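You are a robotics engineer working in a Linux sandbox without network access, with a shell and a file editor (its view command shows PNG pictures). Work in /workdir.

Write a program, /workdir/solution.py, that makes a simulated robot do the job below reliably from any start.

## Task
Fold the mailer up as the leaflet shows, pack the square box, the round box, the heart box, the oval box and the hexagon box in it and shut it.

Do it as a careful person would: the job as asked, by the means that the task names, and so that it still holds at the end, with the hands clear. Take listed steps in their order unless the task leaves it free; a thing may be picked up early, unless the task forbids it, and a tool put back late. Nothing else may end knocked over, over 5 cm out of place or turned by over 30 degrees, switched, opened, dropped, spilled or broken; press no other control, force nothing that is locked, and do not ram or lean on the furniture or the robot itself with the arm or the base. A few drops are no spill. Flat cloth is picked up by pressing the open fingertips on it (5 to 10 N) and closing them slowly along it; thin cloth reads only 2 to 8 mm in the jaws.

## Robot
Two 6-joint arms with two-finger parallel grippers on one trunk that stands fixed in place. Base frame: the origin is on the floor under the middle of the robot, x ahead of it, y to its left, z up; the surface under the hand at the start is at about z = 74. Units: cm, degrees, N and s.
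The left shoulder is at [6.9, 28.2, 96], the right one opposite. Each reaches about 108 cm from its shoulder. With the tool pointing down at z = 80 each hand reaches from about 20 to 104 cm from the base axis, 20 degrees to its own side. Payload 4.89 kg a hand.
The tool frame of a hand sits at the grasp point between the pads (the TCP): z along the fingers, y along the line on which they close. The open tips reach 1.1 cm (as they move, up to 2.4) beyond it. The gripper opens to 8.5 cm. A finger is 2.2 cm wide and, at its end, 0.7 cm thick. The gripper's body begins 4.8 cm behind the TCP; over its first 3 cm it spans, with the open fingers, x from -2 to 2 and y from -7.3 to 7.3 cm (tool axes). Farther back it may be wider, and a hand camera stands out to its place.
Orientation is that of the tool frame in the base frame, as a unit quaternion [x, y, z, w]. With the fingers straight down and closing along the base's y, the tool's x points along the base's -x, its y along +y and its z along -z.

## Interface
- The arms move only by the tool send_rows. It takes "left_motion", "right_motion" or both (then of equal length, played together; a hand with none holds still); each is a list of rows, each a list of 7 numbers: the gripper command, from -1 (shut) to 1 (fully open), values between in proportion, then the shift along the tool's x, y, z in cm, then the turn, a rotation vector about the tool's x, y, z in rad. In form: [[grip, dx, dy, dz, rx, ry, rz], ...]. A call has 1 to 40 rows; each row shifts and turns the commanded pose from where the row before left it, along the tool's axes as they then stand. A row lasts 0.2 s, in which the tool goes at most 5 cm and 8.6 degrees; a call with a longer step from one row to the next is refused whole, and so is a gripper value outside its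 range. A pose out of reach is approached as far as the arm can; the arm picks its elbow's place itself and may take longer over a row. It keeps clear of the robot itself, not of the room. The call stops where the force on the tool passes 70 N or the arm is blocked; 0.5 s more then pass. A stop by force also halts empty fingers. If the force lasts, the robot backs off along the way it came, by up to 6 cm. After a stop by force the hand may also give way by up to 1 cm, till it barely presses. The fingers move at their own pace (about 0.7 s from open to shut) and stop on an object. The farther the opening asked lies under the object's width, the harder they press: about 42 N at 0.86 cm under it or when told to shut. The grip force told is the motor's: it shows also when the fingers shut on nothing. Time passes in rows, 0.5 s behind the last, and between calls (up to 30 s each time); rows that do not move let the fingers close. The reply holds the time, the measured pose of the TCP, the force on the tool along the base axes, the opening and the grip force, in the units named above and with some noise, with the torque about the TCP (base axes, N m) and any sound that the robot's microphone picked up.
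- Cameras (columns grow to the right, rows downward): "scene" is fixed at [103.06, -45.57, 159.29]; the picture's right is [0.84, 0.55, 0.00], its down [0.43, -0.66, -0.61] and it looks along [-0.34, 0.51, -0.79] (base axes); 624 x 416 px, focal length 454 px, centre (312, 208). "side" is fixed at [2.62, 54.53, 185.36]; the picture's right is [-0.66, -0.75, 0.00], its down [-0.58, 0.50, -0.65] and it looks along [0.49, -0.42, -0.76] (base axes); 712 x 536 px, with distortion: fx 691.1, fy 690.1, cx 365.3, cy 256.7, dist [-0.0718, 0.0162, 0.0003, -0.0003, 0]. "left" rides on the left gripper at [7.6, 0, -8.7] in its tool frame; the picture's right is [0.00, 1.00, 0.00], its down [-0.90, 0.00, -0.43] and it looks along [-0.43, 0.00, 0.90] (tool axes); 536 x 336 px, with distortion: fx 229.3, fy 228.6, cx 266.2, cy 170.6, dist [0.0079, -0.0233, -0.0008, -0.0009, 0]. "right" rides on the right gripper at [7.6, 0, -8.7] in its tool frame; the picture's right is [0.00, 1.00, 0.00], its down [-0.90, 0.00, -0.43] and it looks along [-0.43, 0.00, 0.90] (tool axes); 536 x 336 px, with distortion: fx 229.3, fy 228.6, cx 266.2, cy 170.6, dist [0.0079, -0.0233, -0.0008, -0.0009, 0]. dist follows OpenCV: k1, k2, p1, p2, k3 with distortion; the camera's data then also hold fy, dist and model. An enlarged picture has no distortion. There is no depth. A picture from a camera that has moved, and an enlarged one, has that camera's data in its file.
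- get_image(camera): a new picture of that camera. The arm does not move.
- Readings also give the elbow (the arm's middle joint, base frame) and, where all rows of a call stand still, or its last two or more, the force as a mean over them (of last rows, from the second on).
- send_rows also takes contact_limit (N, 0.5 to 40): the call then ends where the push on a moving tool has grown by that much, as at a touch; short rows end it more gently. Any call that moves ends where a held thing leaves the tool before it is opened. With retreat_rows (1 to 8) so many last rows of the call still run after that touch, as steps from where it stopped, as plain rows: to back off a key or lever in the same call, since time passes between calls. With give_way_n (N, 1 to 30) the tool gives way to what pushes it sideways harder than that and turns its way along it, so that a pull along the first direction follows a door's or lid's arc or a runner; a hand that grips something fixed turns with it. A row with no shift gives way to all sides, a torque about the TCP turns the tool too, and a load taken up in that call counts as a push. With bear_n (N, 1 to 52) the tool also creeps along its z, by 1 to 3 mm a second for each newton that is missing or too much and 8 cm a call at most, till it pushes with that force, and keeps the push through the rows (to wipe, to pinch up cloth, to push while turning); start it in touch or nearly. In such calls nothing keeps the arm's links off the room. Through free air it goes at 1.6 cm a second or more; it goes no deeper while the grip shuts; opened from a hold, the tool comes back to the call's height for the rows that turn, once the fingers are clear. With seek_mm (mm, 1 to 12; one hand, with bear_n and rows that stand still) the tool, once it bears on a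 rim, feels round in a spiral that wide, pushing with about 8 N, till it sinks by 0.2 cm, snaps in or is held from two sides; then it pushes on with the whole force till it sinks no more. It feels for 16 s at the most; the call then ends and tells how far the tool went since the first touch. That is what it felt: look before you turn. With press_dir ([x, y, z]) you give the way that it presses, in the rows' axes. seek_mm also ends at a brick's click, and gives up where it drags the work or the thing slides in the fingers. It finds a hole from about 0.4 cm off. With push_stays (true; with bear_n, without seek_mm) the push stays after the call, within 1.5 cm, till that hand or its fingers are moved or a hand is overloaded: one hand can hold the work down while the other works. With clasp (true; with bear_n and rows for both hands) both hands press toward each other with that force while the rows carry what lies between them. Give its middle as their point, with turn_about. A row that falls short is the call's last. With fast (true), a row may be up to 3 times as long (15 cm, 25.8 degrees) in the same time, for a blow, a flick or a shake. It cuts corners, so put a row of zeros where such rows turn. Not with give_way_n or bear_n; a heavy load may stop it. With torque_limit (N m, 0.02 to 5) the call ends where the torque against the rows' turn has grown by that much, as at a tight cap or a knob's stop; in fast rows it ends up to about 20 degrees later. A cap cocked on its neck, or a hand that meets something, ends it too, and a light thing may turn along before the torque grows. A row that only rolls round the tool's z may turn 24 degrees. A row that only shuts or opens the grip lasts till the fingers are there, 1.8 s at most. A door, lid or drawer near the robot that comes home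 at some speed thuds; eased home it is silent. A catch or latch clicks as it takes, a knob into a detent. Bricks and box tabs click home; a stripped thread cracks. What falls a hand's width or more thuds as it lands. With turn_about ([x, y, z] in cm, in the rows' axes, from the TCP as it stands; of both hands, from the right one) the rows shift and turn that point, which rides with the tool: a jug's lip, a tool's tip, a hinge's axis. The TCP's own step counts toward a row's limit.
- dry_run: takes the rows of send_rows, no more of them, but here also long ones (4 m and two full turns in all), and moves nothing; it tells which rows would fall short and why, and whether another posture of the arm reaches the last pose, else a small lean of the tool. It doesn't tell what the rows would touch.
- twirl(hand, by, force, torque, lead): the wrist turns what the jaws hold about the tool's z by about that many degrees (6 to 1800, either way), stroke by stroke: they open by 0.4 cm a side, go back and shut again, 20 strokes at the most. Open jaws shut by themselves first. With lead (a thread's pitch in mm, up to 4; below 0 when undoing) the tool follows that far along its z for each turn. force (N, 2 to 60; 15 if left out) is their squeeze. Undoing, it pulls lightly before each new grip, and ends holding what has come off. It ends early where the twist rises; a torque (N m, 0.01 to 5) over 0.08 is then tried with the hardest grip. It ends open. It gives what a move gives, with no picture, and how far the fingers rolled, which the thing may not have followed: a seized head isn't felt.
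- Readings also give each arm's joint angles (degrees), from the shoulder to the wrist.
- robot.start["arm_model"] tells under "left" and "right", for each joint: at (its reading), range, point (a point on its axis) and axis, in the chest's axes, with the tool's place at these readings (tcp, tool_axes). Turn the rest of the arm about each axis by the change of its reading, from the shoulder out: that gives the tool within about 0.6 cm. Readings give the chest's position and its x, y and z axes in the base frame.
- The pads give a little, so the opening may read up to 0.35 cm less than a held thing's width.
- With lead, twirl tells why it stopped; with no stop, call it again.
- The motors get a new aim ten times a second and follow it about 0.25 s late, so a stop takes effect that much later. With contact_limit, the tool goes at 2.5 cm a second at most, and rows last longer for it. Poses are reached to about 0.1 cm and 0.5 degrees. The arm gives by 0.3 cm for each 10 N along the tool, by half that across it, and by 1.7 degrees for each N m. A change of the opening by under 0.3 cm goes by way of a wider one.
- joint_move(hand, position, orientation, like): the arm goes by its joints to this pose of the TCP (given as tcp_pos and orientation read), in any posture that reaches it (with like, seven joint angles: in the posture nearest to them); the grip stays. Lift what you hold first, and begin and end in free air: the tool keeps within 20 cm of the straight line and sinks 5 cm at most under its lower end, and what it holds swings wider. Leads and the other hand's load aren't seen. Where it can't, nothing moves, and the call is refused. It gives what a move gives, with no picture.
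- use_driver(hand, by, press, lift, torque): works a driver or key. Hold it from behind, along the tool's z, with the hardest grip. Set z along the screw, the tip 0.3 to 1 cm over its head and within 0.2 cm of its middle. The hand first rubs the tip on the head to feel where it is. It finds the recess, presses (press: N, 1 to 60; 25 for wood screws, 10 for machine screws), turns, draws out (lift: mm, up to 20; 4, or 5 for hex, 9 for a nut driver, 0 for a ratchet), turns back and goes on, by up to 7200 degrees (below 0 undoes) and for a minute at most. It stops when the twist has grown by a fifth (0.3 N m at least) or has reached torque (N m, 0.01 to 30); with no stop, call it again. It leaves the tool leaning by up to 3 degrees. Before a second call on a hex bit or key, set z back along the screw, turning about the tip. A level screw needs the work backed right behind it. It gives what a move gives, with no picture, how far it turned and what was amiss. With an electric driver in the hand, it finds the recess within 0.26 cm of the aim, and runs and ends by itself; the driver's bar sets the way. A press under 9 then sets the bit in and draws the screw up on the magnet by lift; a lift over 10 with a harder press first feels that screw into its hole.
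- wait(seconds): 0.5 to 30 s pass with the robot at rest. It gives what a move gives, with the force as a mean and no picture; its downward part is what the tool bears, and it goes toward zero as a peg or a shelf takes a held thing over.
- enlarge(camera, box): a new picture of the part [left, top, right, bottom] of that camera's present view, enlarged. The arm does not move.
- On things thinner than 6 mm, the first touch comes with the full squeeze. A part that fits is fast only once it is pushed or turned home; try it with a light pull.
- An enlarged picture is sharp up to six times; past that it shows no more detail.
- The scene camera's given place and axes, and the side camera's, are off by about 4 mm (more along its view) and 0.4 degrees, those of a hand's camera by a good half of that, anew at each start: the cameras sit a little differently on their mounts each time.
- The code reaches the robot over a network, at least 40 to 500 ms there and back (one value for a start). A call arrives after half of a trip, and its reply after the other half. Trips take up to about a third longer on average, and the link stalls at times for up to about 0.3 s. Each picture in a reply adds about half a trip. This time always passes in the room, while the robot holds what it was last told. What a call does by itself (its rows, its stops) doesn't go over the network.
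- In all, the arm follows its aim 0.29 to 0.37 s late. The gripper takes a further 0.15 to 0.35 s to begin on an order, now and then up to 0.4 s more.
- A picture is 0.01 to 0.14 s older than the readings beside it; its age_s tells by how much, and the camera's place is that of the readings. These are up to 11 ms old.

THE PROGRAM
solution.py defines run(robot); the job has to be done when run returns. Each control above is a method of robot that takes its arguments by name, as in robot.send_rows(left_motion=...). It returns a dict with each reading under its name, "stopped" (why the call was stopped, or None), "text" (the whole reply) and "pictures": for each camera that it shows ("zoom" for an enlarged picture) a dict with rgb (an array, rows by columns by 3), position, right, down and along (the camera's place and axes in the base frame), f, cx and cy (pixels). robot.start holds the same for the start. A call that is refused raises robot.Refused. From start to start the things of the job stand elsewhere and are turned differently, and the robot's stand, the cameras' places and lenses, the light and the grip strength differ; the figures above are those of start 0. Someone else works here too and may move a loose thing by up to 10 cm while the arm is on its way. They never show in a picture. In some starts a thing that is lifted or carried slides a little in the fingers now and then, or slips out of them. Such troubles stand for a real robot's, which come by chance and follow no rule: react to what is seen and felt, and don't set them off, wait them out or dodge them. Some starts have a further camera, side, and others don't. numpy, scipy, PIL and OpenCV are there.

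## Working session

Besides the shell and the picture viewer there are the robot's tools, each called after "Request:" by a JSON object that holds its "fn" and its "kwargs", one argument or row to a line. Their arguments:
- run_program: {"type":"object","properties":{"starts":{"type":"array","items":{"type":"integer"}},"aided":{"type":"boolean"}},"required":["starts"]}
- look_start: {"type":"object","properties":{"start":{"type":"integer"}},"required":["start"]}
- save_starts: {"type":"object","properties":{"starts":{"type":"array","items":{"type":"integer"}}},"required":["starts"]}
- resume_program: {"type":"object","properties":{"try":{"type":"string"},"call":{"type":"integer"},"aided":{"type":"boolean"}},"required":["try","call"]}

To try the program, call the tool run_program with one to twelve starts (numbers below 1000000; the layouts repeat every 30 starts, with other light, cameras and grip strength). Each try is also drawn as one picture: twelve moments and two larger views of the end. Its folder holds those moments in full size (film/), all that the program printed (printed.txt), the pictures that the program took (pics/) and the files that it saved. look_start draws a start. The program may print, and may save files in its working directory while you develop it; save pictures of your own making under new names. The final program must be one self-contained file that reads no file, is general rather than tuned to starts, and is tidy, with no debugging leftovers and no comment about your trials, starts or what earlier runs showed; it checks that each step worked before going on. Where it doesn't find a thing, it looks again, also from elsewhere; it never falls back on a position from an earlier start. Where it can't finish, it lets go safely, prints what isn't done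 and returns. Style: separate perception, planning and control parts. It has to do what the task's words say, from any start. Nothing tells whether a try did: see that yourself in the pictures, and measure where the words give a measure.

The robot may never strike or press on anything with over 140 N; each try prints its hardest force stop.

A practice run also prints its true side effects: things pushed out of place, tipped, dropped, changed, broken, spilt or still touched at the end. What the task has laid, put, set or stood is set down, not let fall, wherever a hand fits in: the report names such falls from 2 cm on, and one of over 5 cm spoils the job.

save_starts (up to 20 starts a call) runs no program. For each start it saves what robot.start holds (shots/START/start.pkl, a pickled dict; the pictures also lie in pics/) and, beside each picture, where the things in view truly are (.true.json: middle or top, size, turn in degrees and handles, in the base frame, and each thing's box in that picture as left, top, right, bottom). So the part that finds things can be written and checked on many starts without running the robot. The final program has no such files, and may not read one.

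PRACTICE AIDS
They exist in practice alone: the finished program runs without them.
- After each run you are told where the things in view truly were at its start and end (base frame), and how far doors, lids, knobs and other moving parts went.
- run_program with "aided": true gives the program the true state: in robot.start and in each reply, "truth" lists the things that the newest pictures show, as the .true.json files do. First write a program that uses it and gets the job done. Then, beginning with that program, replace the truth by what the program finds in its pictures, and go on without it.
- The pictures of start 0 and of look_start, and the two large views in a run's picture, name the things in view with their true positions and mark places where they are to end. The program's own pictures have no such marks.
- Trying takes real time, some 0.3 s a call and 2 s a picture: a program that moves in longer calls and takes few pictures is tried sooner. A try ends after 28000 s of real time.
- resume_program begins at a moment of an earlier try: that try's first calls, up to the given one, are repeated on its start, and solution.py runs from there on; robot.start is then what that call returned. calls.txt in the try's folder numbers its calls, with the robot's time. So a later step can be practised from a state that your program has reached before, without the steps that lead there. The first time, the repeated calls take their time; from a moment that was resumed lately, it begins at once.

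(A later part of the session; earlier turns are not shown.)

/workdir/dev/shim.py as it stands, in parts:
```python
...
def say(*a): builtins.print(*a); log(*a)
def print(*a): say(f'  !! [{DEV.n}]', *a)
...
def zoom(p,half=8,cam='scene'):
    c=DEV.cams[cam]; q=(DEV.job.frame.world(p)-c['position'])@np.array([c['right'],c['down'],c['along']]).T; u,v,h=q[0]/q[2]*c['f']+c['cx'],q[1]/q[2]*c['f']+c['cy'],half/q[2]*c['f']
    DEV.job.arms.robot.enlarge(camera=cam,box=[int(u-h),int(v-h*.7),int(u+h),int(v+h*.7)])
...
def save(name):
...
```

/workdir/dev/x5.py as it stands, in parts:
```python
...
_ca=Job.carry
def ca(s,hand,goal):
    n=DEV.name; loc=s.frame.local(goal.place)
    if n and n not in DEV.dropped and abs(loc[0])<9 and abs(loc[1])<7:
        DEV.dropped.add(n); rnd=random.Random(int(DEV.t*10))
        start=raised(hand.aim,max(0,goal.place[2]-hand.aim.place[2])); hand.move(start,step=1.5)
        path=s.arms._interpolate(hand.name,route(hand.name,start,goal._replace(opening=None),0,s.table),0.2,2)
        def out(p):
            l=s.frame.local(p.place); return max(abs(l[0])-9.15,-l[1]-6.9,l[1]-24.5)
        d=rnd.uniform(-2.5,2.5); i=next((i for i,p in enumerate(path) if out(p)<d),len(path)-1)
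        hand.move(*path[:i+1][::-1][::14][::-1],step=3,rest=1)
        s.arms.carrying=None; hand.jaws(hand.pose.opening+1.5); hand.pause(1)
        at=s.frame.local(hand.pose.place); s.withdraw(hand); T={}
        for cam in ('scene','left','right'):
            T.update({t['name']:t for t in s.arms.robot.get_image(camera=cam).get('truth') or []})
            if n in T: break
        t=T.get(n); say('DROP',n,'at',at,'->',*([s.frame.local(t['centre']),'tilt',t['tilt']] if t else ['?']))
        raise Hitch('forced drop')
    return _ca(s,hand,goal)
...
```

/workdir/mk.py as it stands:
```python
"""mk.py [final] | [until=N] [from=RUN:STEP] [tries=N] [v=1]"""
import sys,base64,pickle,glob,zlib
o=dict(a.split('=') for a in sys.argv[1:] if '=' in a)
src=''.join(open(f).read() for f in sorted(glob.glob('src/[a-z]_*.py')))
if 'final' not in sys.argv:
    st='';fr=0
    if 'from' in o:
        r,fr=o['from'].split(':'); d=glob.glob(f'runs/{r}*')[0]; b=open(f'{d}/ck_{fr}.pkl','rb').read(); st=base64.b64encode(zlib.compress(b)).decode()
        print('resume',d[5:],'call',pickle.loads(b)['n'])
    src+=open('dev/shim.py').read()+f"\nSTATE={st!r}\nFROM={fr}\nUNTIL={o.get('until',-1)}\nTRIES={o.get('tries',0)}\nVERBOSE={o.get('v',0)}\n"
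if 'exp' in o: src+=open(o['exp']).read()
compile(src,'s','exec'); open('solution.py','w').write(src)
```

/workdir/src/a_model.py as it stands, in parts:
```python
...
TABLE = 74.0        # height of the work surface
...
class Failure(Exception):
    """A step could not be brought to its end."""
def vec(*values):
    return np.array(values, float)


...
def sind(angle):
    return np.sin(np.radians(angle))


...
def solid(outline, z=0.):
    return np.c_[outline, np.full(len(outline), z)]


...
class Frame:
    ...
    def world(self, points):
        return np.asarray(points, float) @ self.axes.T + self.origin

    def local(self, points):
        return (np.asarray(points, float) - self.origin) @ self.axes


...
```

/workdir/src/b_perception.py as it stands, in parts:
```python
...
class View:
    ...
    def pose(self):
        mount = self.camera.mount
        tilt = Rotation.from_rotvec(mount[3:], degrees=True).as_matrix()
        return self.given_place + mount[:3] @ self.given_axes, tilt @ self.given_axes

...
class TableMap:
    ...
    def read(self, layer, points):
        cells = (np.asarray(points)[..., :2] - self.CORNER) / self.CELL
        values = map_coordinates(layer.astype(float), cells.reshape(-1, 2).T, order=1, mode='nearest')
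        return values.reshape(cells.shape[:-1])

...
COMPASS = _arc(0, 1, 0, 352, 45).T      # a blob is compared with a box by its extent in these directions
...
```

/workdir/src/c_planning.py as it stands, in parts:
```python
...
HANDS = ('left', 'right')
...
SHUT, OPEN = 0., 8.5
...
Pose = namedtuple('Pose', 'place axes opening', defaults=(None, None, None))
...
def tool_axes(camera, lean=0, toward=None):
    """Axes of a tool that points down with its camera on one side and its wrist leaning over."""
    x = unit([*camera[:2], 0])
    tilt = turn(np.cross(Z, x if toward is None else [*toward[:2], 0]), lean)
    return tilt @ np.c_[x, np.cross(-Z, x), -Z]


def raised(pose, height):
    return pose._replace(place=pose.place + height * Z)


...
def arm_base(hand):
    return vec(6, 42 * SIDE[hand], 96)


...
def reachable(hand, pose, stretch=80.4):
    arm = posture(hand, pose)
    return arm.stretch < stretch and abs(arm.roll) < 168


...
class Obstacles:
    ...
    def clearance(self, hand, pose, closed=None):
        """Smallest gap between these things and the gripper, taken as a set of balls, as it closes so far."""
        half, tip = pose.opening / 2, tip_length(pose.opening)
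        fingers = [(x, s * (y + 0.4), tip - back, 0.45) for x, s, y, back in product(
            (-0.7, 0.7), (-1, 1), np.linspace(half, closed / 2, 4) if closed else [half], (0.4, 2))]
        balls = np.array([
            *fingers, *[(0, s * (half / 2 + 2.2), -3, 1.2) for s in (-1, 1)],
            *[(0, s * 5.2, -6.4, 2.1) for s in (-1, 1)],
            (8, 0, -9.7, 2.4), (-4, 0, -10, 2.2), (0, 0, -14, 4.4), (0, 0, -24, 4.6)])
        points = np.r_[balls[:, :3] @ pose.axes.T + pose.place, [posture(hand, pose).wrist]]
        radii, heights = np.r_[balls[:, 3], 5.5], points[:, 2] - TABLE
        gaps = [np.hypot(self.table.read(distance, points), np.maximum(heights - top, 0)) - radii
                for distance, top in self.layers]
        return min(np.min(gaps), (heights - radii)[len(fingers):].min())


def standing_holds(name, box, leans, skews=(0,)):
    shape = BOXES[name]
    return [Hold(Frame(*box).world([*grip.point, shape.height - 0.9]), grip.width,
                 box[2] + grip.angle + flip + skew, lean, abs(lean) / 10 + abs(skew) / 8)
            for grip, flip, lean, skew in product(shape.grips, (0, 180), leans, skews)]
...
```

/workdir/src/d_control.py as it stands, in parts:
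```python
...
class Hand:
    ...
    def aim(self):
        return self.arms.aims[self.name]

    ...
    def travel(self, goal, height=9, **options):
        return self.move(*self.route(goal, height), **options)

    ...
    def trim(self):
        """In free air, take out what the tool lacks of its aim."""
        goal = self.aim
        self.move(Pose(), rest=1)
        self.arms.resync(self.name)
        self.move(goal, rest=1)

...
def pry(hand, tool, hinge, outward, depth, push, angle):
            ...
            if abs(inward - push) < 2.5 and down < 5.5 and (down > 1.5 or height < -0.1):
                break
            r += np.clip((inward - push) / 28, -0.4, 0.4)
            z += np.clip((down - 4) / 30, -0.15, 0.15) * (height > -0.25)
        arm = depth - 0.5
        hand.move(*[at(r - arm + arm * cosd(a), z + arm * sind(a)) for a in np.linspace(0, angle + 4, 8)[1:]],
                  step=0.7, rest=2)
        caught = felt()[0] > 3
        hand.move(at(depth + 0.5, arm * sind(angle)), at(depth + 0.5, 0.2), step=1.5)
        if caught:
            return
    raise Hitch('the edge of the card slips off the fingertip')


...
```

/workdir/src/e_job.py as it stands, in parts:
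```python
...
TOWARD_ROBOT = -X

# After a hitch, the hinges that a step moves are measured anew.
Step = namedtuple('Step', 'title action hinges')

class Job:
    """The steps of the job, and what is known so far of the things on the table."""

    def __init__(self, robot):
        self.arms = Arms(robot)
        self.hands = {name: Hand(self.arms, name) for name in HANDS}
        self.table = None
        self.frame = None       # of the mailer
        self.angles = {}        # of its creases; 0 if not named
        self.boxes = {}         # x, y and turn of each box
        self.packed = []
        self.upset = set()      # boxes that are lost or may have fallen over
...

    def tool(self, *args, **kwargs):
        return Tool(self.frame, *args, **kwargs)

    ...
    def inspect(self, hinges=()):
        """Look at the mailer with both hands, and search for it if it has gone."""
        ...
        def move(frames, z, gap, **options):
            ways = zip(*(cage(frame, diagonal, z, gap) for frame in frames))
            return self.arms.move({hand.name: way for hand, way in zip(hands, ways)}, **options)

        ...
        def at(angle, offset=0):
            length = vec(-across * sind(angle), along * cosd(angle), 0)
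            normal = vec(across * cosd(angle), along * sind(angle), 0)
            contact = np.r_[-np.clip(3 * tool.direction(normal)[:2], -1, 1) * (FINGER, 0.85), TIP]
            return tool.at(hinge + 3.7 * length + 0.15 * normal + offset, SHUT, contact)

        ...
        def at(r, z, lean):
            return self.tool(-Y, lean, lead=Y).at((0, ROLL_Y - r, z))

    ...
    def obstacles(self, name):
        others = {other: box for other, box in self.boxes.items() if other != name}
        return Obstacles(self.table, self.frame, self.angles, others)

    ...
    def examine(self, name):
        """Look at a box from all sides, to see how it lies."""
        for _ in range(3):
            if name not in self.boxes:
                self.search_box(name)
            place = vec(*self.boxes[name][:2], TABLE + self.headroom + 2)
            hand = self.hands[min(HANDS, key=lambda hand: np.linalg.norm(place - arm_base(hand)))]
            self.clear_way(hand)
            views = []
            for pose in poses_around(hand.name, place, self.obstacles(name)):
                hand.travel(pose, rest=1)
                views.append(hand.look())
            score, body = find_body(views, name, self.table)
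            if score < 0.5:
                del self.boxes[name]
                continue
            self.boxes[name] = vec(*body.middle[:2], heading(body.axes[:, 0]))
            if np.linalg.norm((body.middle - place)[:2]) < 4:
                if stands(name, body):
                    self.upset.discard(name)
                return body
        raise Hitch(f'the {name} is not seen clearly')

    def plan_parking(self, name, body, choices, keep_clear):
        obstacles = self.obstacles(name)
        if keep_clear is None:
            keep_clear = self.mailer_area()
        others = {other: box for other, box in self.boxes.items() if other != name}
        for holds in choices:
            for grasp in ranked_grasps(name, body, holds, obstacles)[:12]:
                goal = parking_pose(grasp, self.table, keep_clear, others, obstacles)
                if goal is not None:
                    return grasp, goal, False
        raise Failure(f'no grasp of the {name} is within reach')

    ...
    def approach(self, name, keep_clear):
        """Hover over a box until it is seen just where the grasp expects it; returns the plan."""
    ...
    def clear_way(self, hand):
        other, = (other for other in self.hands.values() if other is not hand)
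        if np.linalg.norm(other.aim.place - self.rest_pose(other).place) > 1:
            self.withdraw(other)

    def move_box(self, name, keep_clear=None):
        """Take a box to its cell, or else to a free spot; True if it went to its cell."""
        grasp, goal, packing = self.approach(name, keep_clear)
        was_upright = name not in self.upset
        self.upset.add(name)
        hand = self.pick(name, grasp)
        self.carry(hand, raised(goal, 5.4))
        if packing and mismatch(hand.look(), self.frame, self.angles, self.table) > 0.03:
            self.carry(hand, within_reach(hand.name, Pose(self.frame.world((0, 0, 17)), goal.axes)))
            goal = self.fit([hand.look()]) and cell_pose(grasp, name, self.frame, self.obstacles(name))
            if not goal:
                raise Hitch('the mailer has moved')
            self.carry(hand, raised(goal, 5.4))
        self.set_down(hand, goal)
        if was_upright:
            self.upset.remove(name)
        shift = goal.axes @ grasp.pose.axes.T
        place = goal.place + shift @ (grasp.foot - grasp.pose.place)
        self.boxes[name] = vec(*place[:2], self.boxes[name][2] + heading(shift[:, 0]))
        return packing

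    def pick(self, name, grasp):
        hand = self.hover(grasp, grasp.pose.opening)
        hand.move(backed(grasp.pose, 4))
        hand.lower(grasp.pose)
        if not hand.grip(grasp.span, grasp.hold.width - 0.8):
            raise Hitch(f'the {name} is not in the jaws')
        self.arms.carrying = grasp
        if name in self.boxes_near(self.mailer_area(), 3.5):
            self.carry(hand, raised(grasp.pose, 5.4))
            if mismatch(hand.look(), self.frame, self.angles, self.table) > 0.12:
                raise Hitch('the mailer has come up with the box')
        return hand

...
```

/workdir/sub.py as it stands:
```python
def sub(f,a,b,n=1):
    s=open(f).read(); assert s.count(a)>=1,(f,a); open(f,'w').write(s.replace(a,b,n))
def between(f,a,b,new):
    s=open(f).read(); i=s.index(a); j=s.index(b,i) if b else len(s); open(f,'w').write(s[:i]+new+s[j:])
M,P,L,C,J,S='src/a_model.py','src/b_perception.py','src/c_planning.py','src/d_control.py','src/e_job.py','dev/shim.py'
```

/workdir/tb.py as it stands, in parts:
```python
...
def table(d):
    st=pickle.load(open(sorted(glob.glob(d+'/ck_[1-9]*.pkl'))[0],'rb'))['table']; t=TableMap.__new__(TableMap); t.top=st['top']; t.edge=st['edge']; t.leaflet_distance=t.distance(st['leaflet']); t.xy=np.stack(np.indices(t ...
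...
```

View /workdir/runs/060_start31/film.png

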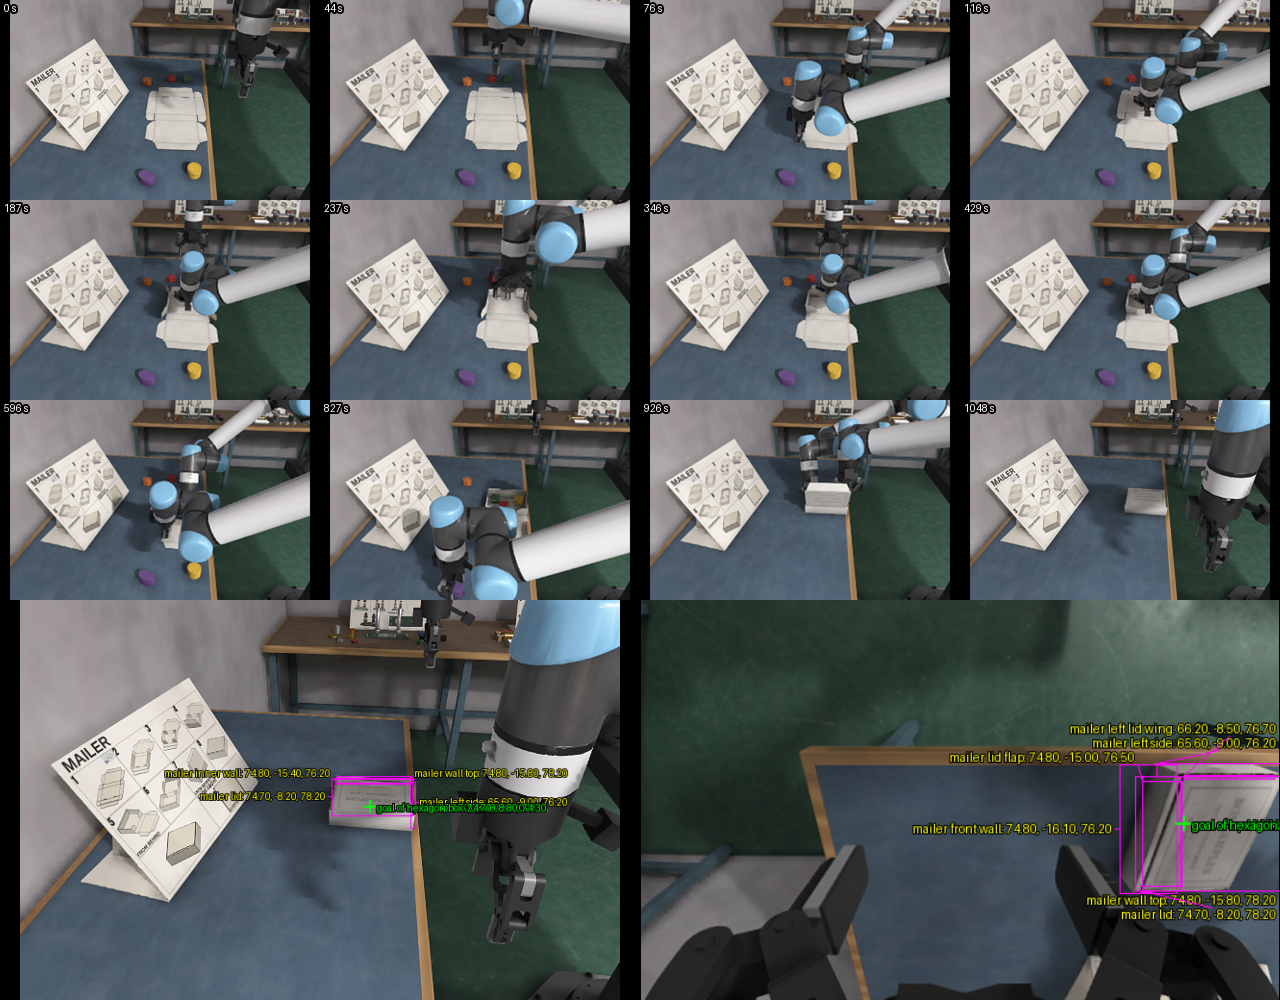

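```bash
cd /workdir; d=runs/060_start31; awk '/^==== 3/,/^==== 4/' $d/log.txt | cut -c1-175 | head -60; grep -B7 -A9 '!! \[295\]' $d/log.txt | cut -c1-150
```

```text
==== 3 fold the front wall over (call 100)
[101] 287 r4 p=[  0.2  -11.99  21.02] e=[ 0.2   0.01 -0.37] F=[ 0.4 -0.   0.2] o=8.49/0
[102] 290 l10 p=[ 0.   -7.76  8.33] e=[ 0.    0.07 -0.26] F=[ 0.2 -0.1  0.7] o=0.01/32
[103] 294 l10 p=[ 0.01 -7.69  3.89] e=[0.01 0.14 0.  ] F=[ 0.6 -0.1 -0.6] o=0.01/32
[104] 295 l5 p=[ 0.04 -7.7   2.83] e=[0.04 0.13 0.74] F=[-3.89  2.72 13.3 ] o=0.01/34
[105] 297 l3 p=[ 0.04 -7.68  2.81] e=[0.12 0.09 1.53] F=[-5.79  1.83 27.6 ] o=0.01/34
[106] 298 l3 p=[ 0.02 -7.67  2.8 ] e=[0.22 0.07 1.9 ] F=[-4.2   0.82 34.6 ] o=0.01/34
[107] 300 l3 p=[ 0.01 -7.66  2.79] e=[0.29 0.06 2.05] F=[-1.3   0.71 37.6 ] o=0.01/34
   FIT [108] q=0.89 [73.9  -8.39  0.32] d=[ 0.02 -0.04  0.03] {} | 
   BOX 108 square box 0.74 [ 74.95 -31.61   6.38]
   BOX 108 heart box 0.89 [ 84.08 -31.32 301.4 ]
   BOX 108 hexagon box 0.98 [ 96.23 -25.89  49.18]
[109] 305 r7 p=[  0.23 -18.17   6.85] e=[ 0.23 -0.4  -0.5 ] F=[-0.  -0.8  0.4] o=0.0/27
[110] 307 r8 p=[  0.06 -17.86   2.99] e=[ 0.06 -0.09 -0.36] F=[-0.4 -0.4  0.1] o=0.0/26
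[111] 309 r5 p=[  0.13 -17.82   2.41] e=[ 0.13 -0.05  0.26] F=[-4.11 -1.08 14.1 ] o=0.0/27
[112] 311 r5 p=[  0.26 -17.14   2.4 ] e=[ 0.26 -0.37  0.25] F=[-0.75 -8.2  14.  ] o=0.0/27
[113] 313 r3 p=[  0.25 -17.06   2.4 ] e=[ 0.25 -0.57  0.1 ] F=[ -0.68 -14.    11.3 ] o=0.0/34
[114] 314 r3 p=[  0.25 -17.05   2.4 ] e=[ 0.25 -0.63 -0.05] F=[  0.01 -15.2    6.2 ] o=0.0/34
[115] 316 r3 p=[  0.25 -17.04   2.4 ] e=[ 0.25 -0.65 -0.12] F=[  1.02 -14.61   4.3 ] o=0.0/34
[116] 318 r9 p=[  0.26 -15.54   5.63] e=[ 0.26 -0.61  0.11] F=[  0.92 -14.91   9.9 ] o=0.0/34
[117] 320 r4 p=[  0.04 -17.59   2.41] e=[ 0.04 -0.02 -0.14] F=[-0.29  0.9   3.4 ] o=0.0/27 stopped in row 4 (right hand): the force on the tool passed its limit at 70 N (the r
  !! [117] fold the front wall over: stopped in row 4 (right hand): the force on the tool passed its limit at 70 N (the readings are from after the stop); the commanded pose i
[118] 324 r10 p=[  0.1  -17.66  13.03] e=[ 0.06 -0.07  0.03] F=[ 0.7 -0.5 -0.2] o=0.0/27
[119] 327 l9 p=[ 0.07 -7.57 12.95] e=[-0.02  0.02 -0.05] F=[-0.2  0.2 -0.2] o=0.01/31
[120] 330 l11 p=[-0.14 21.01 20.95] e=[-0.14  0.01 -0.44] F=[-0.5  0.4  1.6] o=8.53/0
[120] 330 r11 p=[-0.12 -4.91 21.33] e=[-0.12  0.09 -0.06] F=[-0.1  0.3 -0.5] o=8.52/0
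   FIT [121, 122] q=0.95 [73.99 -8.3   0.37] d=[0.09 0.1  0.04] {} | 
   FIT [121, 122] q=0.95 [73.99 -8.28  0.36] d=[-0.    0.02 -0.01] {'front wall': 5} | 
   BOX 121 hexagon box 0.59 [ 96.28 -25.25  23.81]
[123] 335 r4 p=[ -0.03 -11.82  21.29] e=[-0.03  0.18 -0.1 ] F=[0.5 0.4 0.1] o=8.52/0
[124] 338 l10 p=[-0.07 -7.83  8.19] e=[-0.07  0.   -0.4 ] F=[-0.5  0.5  0.9] o=0.0/34
[125] 340 l10 p=[-0.12 -7.88  3.8 ] e=[-0.12 -0.05 -0.09] F=[-0.7  0.6 -0.6] o=0.0/34
[126] 342 l5 p=[-0.12 -7.9   2.83] e=[-0.12 -0.07  0.74] F=[-3.78  3.12 15.5 ] o=0.0/34
[127] 344 l3 p=[-0.13 -7.89  2.81] e=[-0.05 -0.12  1.46] F=[-3.5   0.52 26.5 ] o=0.0/34
[128] 346 l3 p=[-0.13 -7.88  2.8 ] e=[ 0.02 -0.12  1.86] F=[-7.1  -0.16 34.6 ] o=0.0/34
[129] 347 l3 p=[-0.16 -7.86  2.79] e=[ 0.13 -0.1   2.02] F=[-0.79  1.2  37.1 ] o=0.0/34
   FIT [130] q=0.83 [74.04 -8.22  0.38] d=[0.05 0.06 0.02] {} | 
   BOX 130 square box 0.68 [ 74.96 -31.52   5.85]
   BOX 130 heart box 0.85 [ 84.07 -31.28 302.36]
   BOX 130 hexagon box 0.98 [ 96.23 -25.91  49.55]
[131] 351 r7 p=[ -0.37 -17.58   7.27] e=[-0.37  0.18 -0.08] F=[-0.2  0.3 -0.2] o=0.02/35
[132] 354 r8 p=[ -0.19 -17.63   3.45] e=[-0.19  0.13  0.1 ] F=[ 0.1 -0.4  0.3] o=0.02/35
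[133] 355 r5 p=[ -0.22 -17.7    2.42] e=[-0.22  0.06  0.27] F=[-0.59  1.4   3.  ] o=0.02/35
[134] 357 r3 p=[ -0.22 -17.7    2.42] e=[-0.22  0.06  0.37] F=[-0.89  2.11  6.4 ] o=0.02/36
[135] 359 r5 p=[ -0.1  -17.06   2.41] e=[-0.1  -0.3   0.36] F=[-1.74 -6.49  9.1 ] o=0.02/34
[136] 360 r3 p=[ -0.1  -17.02   2.41] e=[-0.1  -0.6   0.21] F=[ -1.   -14.99   6.7 ] o=0.02/34
[137] 362 r3 p=[ -0.09 -17.01   2.43] e=[-0.09 -0.62  0.14] F=[ -0.7 -15.5   3.7] o=0.02/34
[138] 365 r9 p=[ -0.05 -15.09   5.37] e=[-0.05 -0.16  0.09] F=[-0.32 -2.8  -0.9 ] o=0.02/34
[139] 368 r4 p=[ -0.07 -17.44   2.68] e=[-0.07  0.12  0.13] F=[ 0.2 -0.3  0.2] o=0.02/35
[140] 369 r3 p=[ -0.04 -17.56   2.42] e=[-0.04  0.2   0.27] F=[-1.59  1.81  4.3 ] o=0.02/35
[141] 371 r5 p=[ -0.07 -16.93   2.42] e=[-0.07 -0.17  0.27] F=[-0.22 -3.5   6.  ] o=0.02/35
[142] 373 r4 p=[ -0.1  -16.81   2.4 ] e=[-0.1  -0.45  0.18] F=[ -0.08 -11.5    6.9 ] o=0.02/34
[143] 374 r3 p=[ -0.09 -16.78   2.5 ] e=[-0.09 -0.65  0.19] F=[ -1.91 -16.29   6.  ] o=0.02/34
[144] 376 r3 p=[ -0.08 -16.7    2.57] e=[-0.08 -0.63  0.19] F=[ -2.01 -16.89   7.4 ] o=0.02/34
[145] 377 r3 p=[ -0.06 -16.27   2.47] e=[-0.06 -0.24 -0.02] F=[-0.53 -4.7   2.6 ] o=0.02/34
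[146] 379 r4 p=[ -0.13 -15.95   2.51] e=[-0.13 -0.32  0.06] F=[-0.24 -5.4   2.1 ] o=0.02/34
[147] 382 r9 p=[ -0.06 -13.89   5.18] e=[-0.06 -0.12 -0.2 ] F=[-0.32 -2.8  -1.4 ] o=0.02/34
[148] 384 r5 p=[ -0.11 -17.65   2.58] e=[-0.11 -0.09  0.03] F=[0.2 0.4 0.7] o=0.02/36
[149] 386 r3 p=[ -0.11 -17.75   2.41] e=[-0.11  0.01  0.26] F=[-1.39  2.01  5.6 ] o=0.02/35
[150] 387 r5 p=[ -0.07 -16.99   2.42] e=[-0.07 -0.23  0.27] F=[-0.63 -4.    5.4 ] o=0.02/36
==== 8 pack the oval box (call 289)
[290] 747 r13 p=[-12.91 -33.22  26.04] e=[ 0.12 -0.    0.04] F=[ 0.01  0.4  -0.9 ] o=8.52/0
[291] 750 l11 p=[12.31 42.37  9.97] e=[ 0.03 -0.14 -0.22] F=[ 0.59 -0.71 -0.4 ] o=8.53/0
   BOX 292 oval box 0.97 [ 85.74  34.18 -21.56]
[293] 753 l5 p=[11.97 42.47 10.01] e=[-0.07 -0.07 -0.18] F=[-0.7   0.11 -0.1 ] o=5.79/0
[294] 754 l1 p=[12.07 42.49  7.14] e=[ 0.03 -0.05 -0.05] F=[-0.41 -0.39 -0.1 ] o=5.79/0
[295] 756 l8 p=[12.12 42.52  4.7 ] e=[ 0.09 -0.02  1.51] F=[ 0.19 -0.3   0.9 ] o=5.79/0 stopped in row 7 (left hand): the force on the tool changed by
  !! [295] pack the oval box: something is in the way of the fingers
[296] 758 r3 p=[-12.89 -33.27  26.04] e=[0. 0. 0.] F=[ 0.59 -0.81 -0.6 ] o=8.52/0
[297] 760 l1 p=[12.11 42.56  4.6 ] e=[-0.01  0.04 -0.1 ] F=[ 0.31  0.39 -0.3 ] o=7.3/0
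[298] 762 l8 p=[12.11 42.6  13.05] e=[-0.01  0.08  0.05] F=[-0.3  -0.19  0.2 ] o=7.3/0
[299] 766 l15 p=[ 0.03 21.05 21.46] e=[0.03 0.05 0.07] F=[ 0.99 -0.52 -0.4 ] o=8.5/0
[299] 766 r15 p=[ 0.06 -5.   21.17] e=[ 0.06  0.   -0.22] F=[-0.71 -0.69  1.1 ] o=8.52/0
   FIT [300, 301] q=0.90 [74.5  -8.56  1.13] d=[0.06 0.01 0.13] {} | 
   BOX 300 square box 0.77 [ 79.9  -10.49   4.63]
   BOX 301 square box 0.82 [ 80.2  -11.12  -7.03]
   BOX 300 round box 0.90 [ 68.63 -10.98   3.15]
```

```bash
cd /workdir && cat > tmp1.py <<'EOF'
from sub import *
sub(C,"""        hand.move(at(depth + 0.5, arm * sind(angle)), at(depth + 0.5, 0.2), step=1.5)
""","""        hand.move(at(depth + 0.5, arm * sind(angle)), at(depth + 0.5, 1), step=1.5)
        hand.move(at(depth + 0.5, 0.2), step=0.4)
""")
EOF
python3 tmp1.py; ls pics dev | head -60; ls runs/00[0-9]*/pics | head -30
```

```text
dev:
b_new.py
b_old.py
bodies.pkl
camu.py
ck.py
col.pkl
e1.py
e2.py
e3.py
e4.py
e5.py
e6.py
e7.py
e8.py
e9.py
kin.py
lib0.py
lib1.py
shim.py
x1.py
x2.py
x3.py
x4.py
x5.py

pics:
m.png
m2.png
starts0.png
starts12.png
starts18.png
starts6.png
runs/002_start0/pics:
000_left.json
000_left.png
000_right.json
000_right.png
000_scene.json
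000_scene.png
000_side.json
000_side.png
001_zoom.json
001_zoom.png
002_zoom.json
002_zoom.png
003_zoom.json
003_zoom.png
004_zoom.json
004_zoom.png
005_zoom.json
005_zoom.png

runs/003_start3/pics:
000_left.json
000_left.png
000_right.json
000_right.png
000_scene.json
000_scene.png
000_side.json
000_side.png
001_zoom.json
```

```bash
cd /workdir && python3 -c "
from PIL import Image
import glob
for f in sorted(glob.glob('runs/002_start0/pics/*zoom.png')+glob.glob('runs/003_start3/pics/*zoom.png')+glob.glob('runs/001*/pics/*zoom.png')): print(f,Image.open(f).size)"
```

```text
runs/002_start0/pics/001_zoom.png (624, 416)
runs/002_start0/pics/002_zoom.png (712, 539)
runs/002_start0/pics/003_zoom.png (624, 416)
runs/002_start0/pics/004_zoom.png (712, 539)
runs/002_start0/pics/005_zoom.png (712, 539)
runs/003_start3/pics/001_zoom.png (624, 416)
runs/003_start3/pics/002_zoom.png (624, 416)
runs/003_start3/pics/003_zoom.png (624, 416)
runs/003_start3/pics/004_zoom.png (624, 416)
runs/003_start3/pics/005_zoom.png (624, 416)
runs/003_start3/pics/006_zoom.png (624, 416)
runs/003_start3/pics/007_zoom.png (624, 416)
runs/003_start3/pics/008_zoom.png (624, 416)
runs/003_start3/pics/009_zoom.png (624, 416)
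runs/003_start3/pics/010_zoom.png (624, 416)
```

View /workdir/runs/002_start0/pics/001_zoom.png

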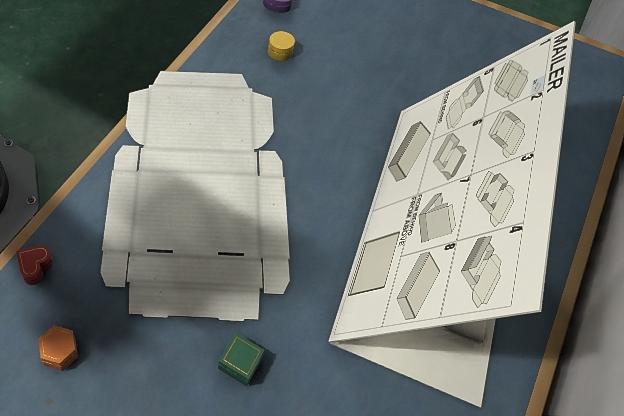

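```bash
cd /workdir && python3 -c "
from PIL import Image
import glob
fs=sorted(glob.glob('runs/003_start3/pics/*zoom.png'))[:9]
W=Image.new('RGB',(3*520,3*347))
for i,f in enumerate(fs): W.paste(Image.open(f).resize((520,347)),(i%3*520,i//3*347))
W.save('pics/leaf.png')"
```

```text
(no output)
```

View /workdir/pics/leaf.png

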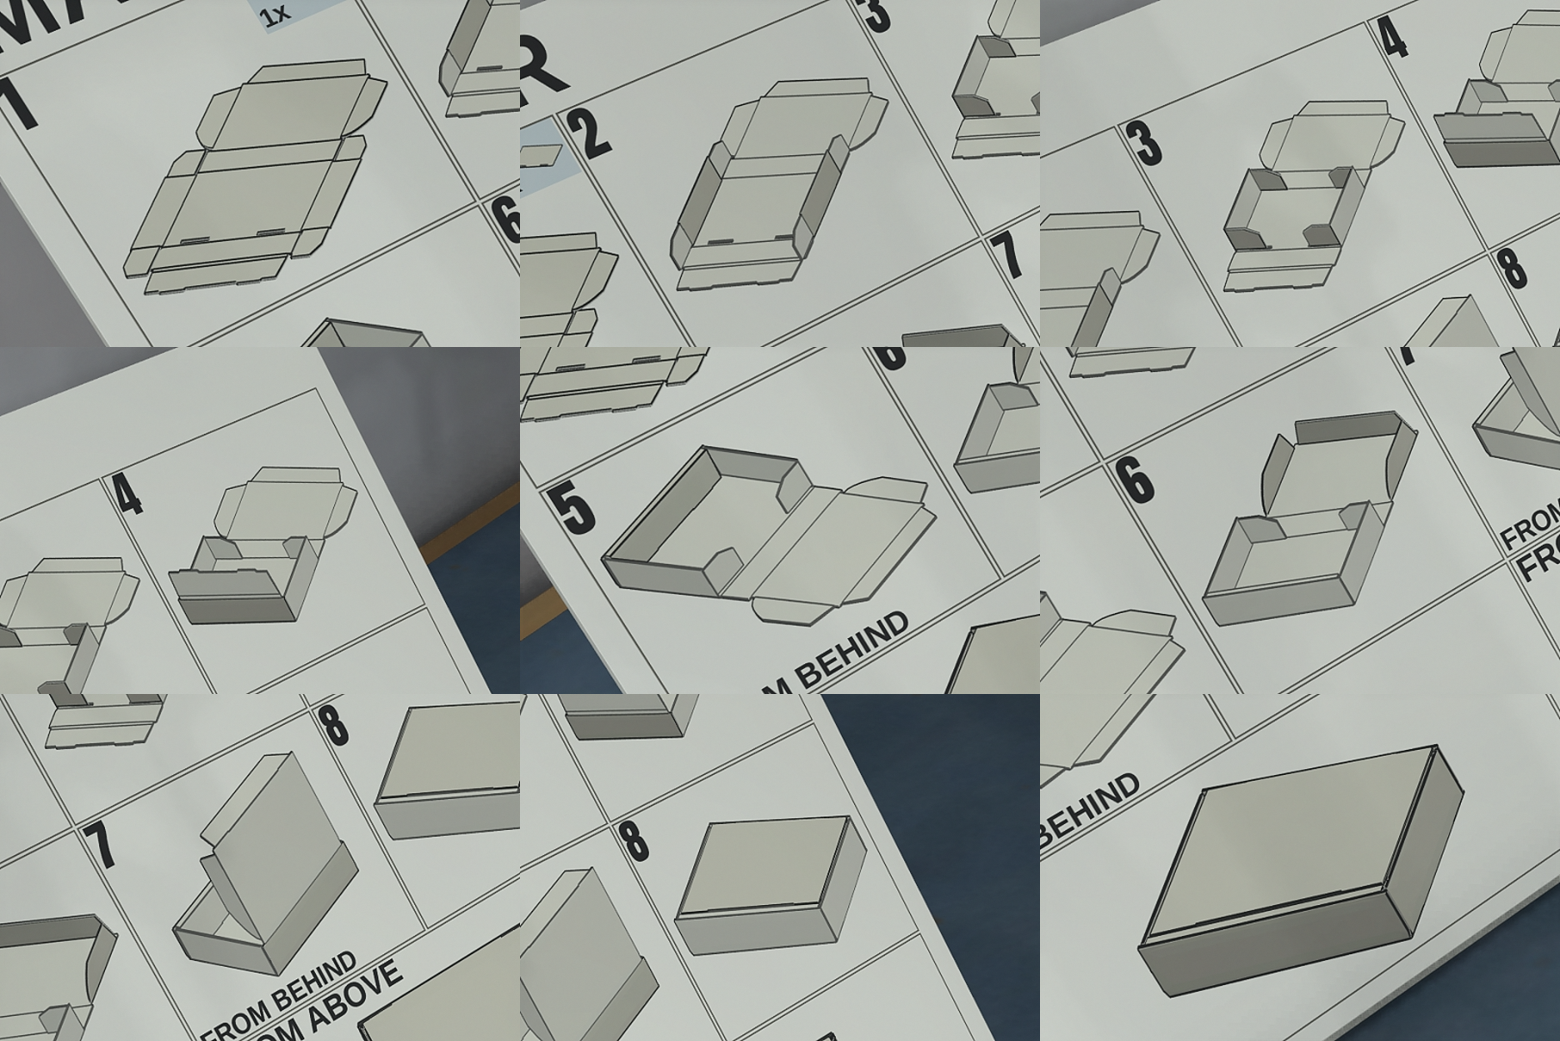

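```bash
cd /workdir && cat > tmp1.py <<'EOF'
from sub import *
sub(L,"""        return min(np.min(gaps), (heights - radii)[len(fingers):].min())
""","""        return min(np.min(gaps), (heights - radii)[len(fingers):].min())

    def way_out(self, place):
        \"\"\"The direction in which there is most room next to a place.\"\"\"
        room = np.min([distance for distance, _ in self.layers], axis=0)
        return max(solid(COMPASS.T), key=lambda way: self.table.read(room, place + np.outer((1, 2, 3), way)).sum())
""")
sub(J,"""# After a hitch, the hinges""","""# After a hitch, the hinges""")
sub(J,"""

class Job:
""","""

class NoGrasp(Failure):
    \"\"\"The fingers cannot get round a box where it lies.\"\"\"


class Job:
""")
sub(J,"raise Failure(f'no grasp of the {name} is within reach')","raise NoGrasp(name)")
sub(J,"""        grasp, goal, packing = self.approach(name, keep_clear)
""","""        try:
            grasp, goal, packing = self.approach(name, keep_clear)
        except NoGrasp:
            self.draw_out(name)
            return False
""")
sub(J,"""    def pick(self, name, grasp):
""","""    def draw_out(self, name):
        \"\"\"Draw a box out of a corner with the fingertips on its top.\"\"\"
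        place = vec(*self.boxes[name][:2], TABLE)
        hand = self.nearer_hand(place)
        above = Pose(place + 11 * Z, tool_axes(TOWARD_ROBOT), SHUT)
        if not reachable(hand.name, above) or self.obstacles(name).clearance(hand.name, above) < 0:
            raise Failure(f'the {name} is out of reach')
        self.upset.add(name)
        self.clear_way(hand)
        hand.travel(above)
        hand.trim()
        if hand.move(raised(above, -6.5), step=0.3, touch=4):
            hand.move(raised(hand.aim, -0.25), rest=2)
            hand.move(Pose(hand.aim.place + 3.5 * self.obstacles(name).way_out(place)), step=0.3)
        hand.move(raised(hand.aim, 7), step=1.5)
        self.inspect()

    def pick(self, name, grasp):
""")
sub(J,"""            hand = self.hands[min(HANDS, key=lambda hand: np.linalg.norm(place - arm_base(hand)))]
""","""            hand = self.nearer_hand(place)
""")
sub(J,"""    def tool(self, *args, **kwargs):
""","""    def nearer_hand(self, place):
        return self.hands[min(HANDS, key=lambda hand: np.linalg.norm(place - arm_base(hand)))]

    def tool(self, *args, **kwargs):
""")
s=open('dev/x5.py').read()
i=s.index("        start=raised"); j=s.index("        s.arms.carrying=None")
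s=s[:i]+"""        spots={'square box':[(6.3,-4.4),(-6.3,-4.5)],'round box':[(6,22),(-6,22)],'heart box':[(-6,21.8),(6.3,4.2)],'oval box':[(7.3,9.5),(-7,9.5),(5.5,22)],'hexagon box':[(6,4),(6,21.7),(-6.3,4)]}[n]
        p=s.frame.world((*rnd.choice(spots),0)); _ca(s,hand,goal._replace(place=vec(*p[:2],goal.place[2])))
"""+s[j:]
open('dev/x6.py','w').write(s+"""
_do=Job.draw_out
def do(s,name):
    b=s.frame.local([*s.boxes[name][:2],0])[:2]; m=s.frame.pose.copy(); _do(s,name); say('DRAW',name,b,'->',s.frame.local([*s.boxes[name][:2],0])[:2],'mailer',s.frame.pose-m)
Job.draw_out=do
""")
EOF
python3 tmp1.py; python3 mk.py exp=dev/x6.py until=9 tries=4
```

```text
(no output)
```

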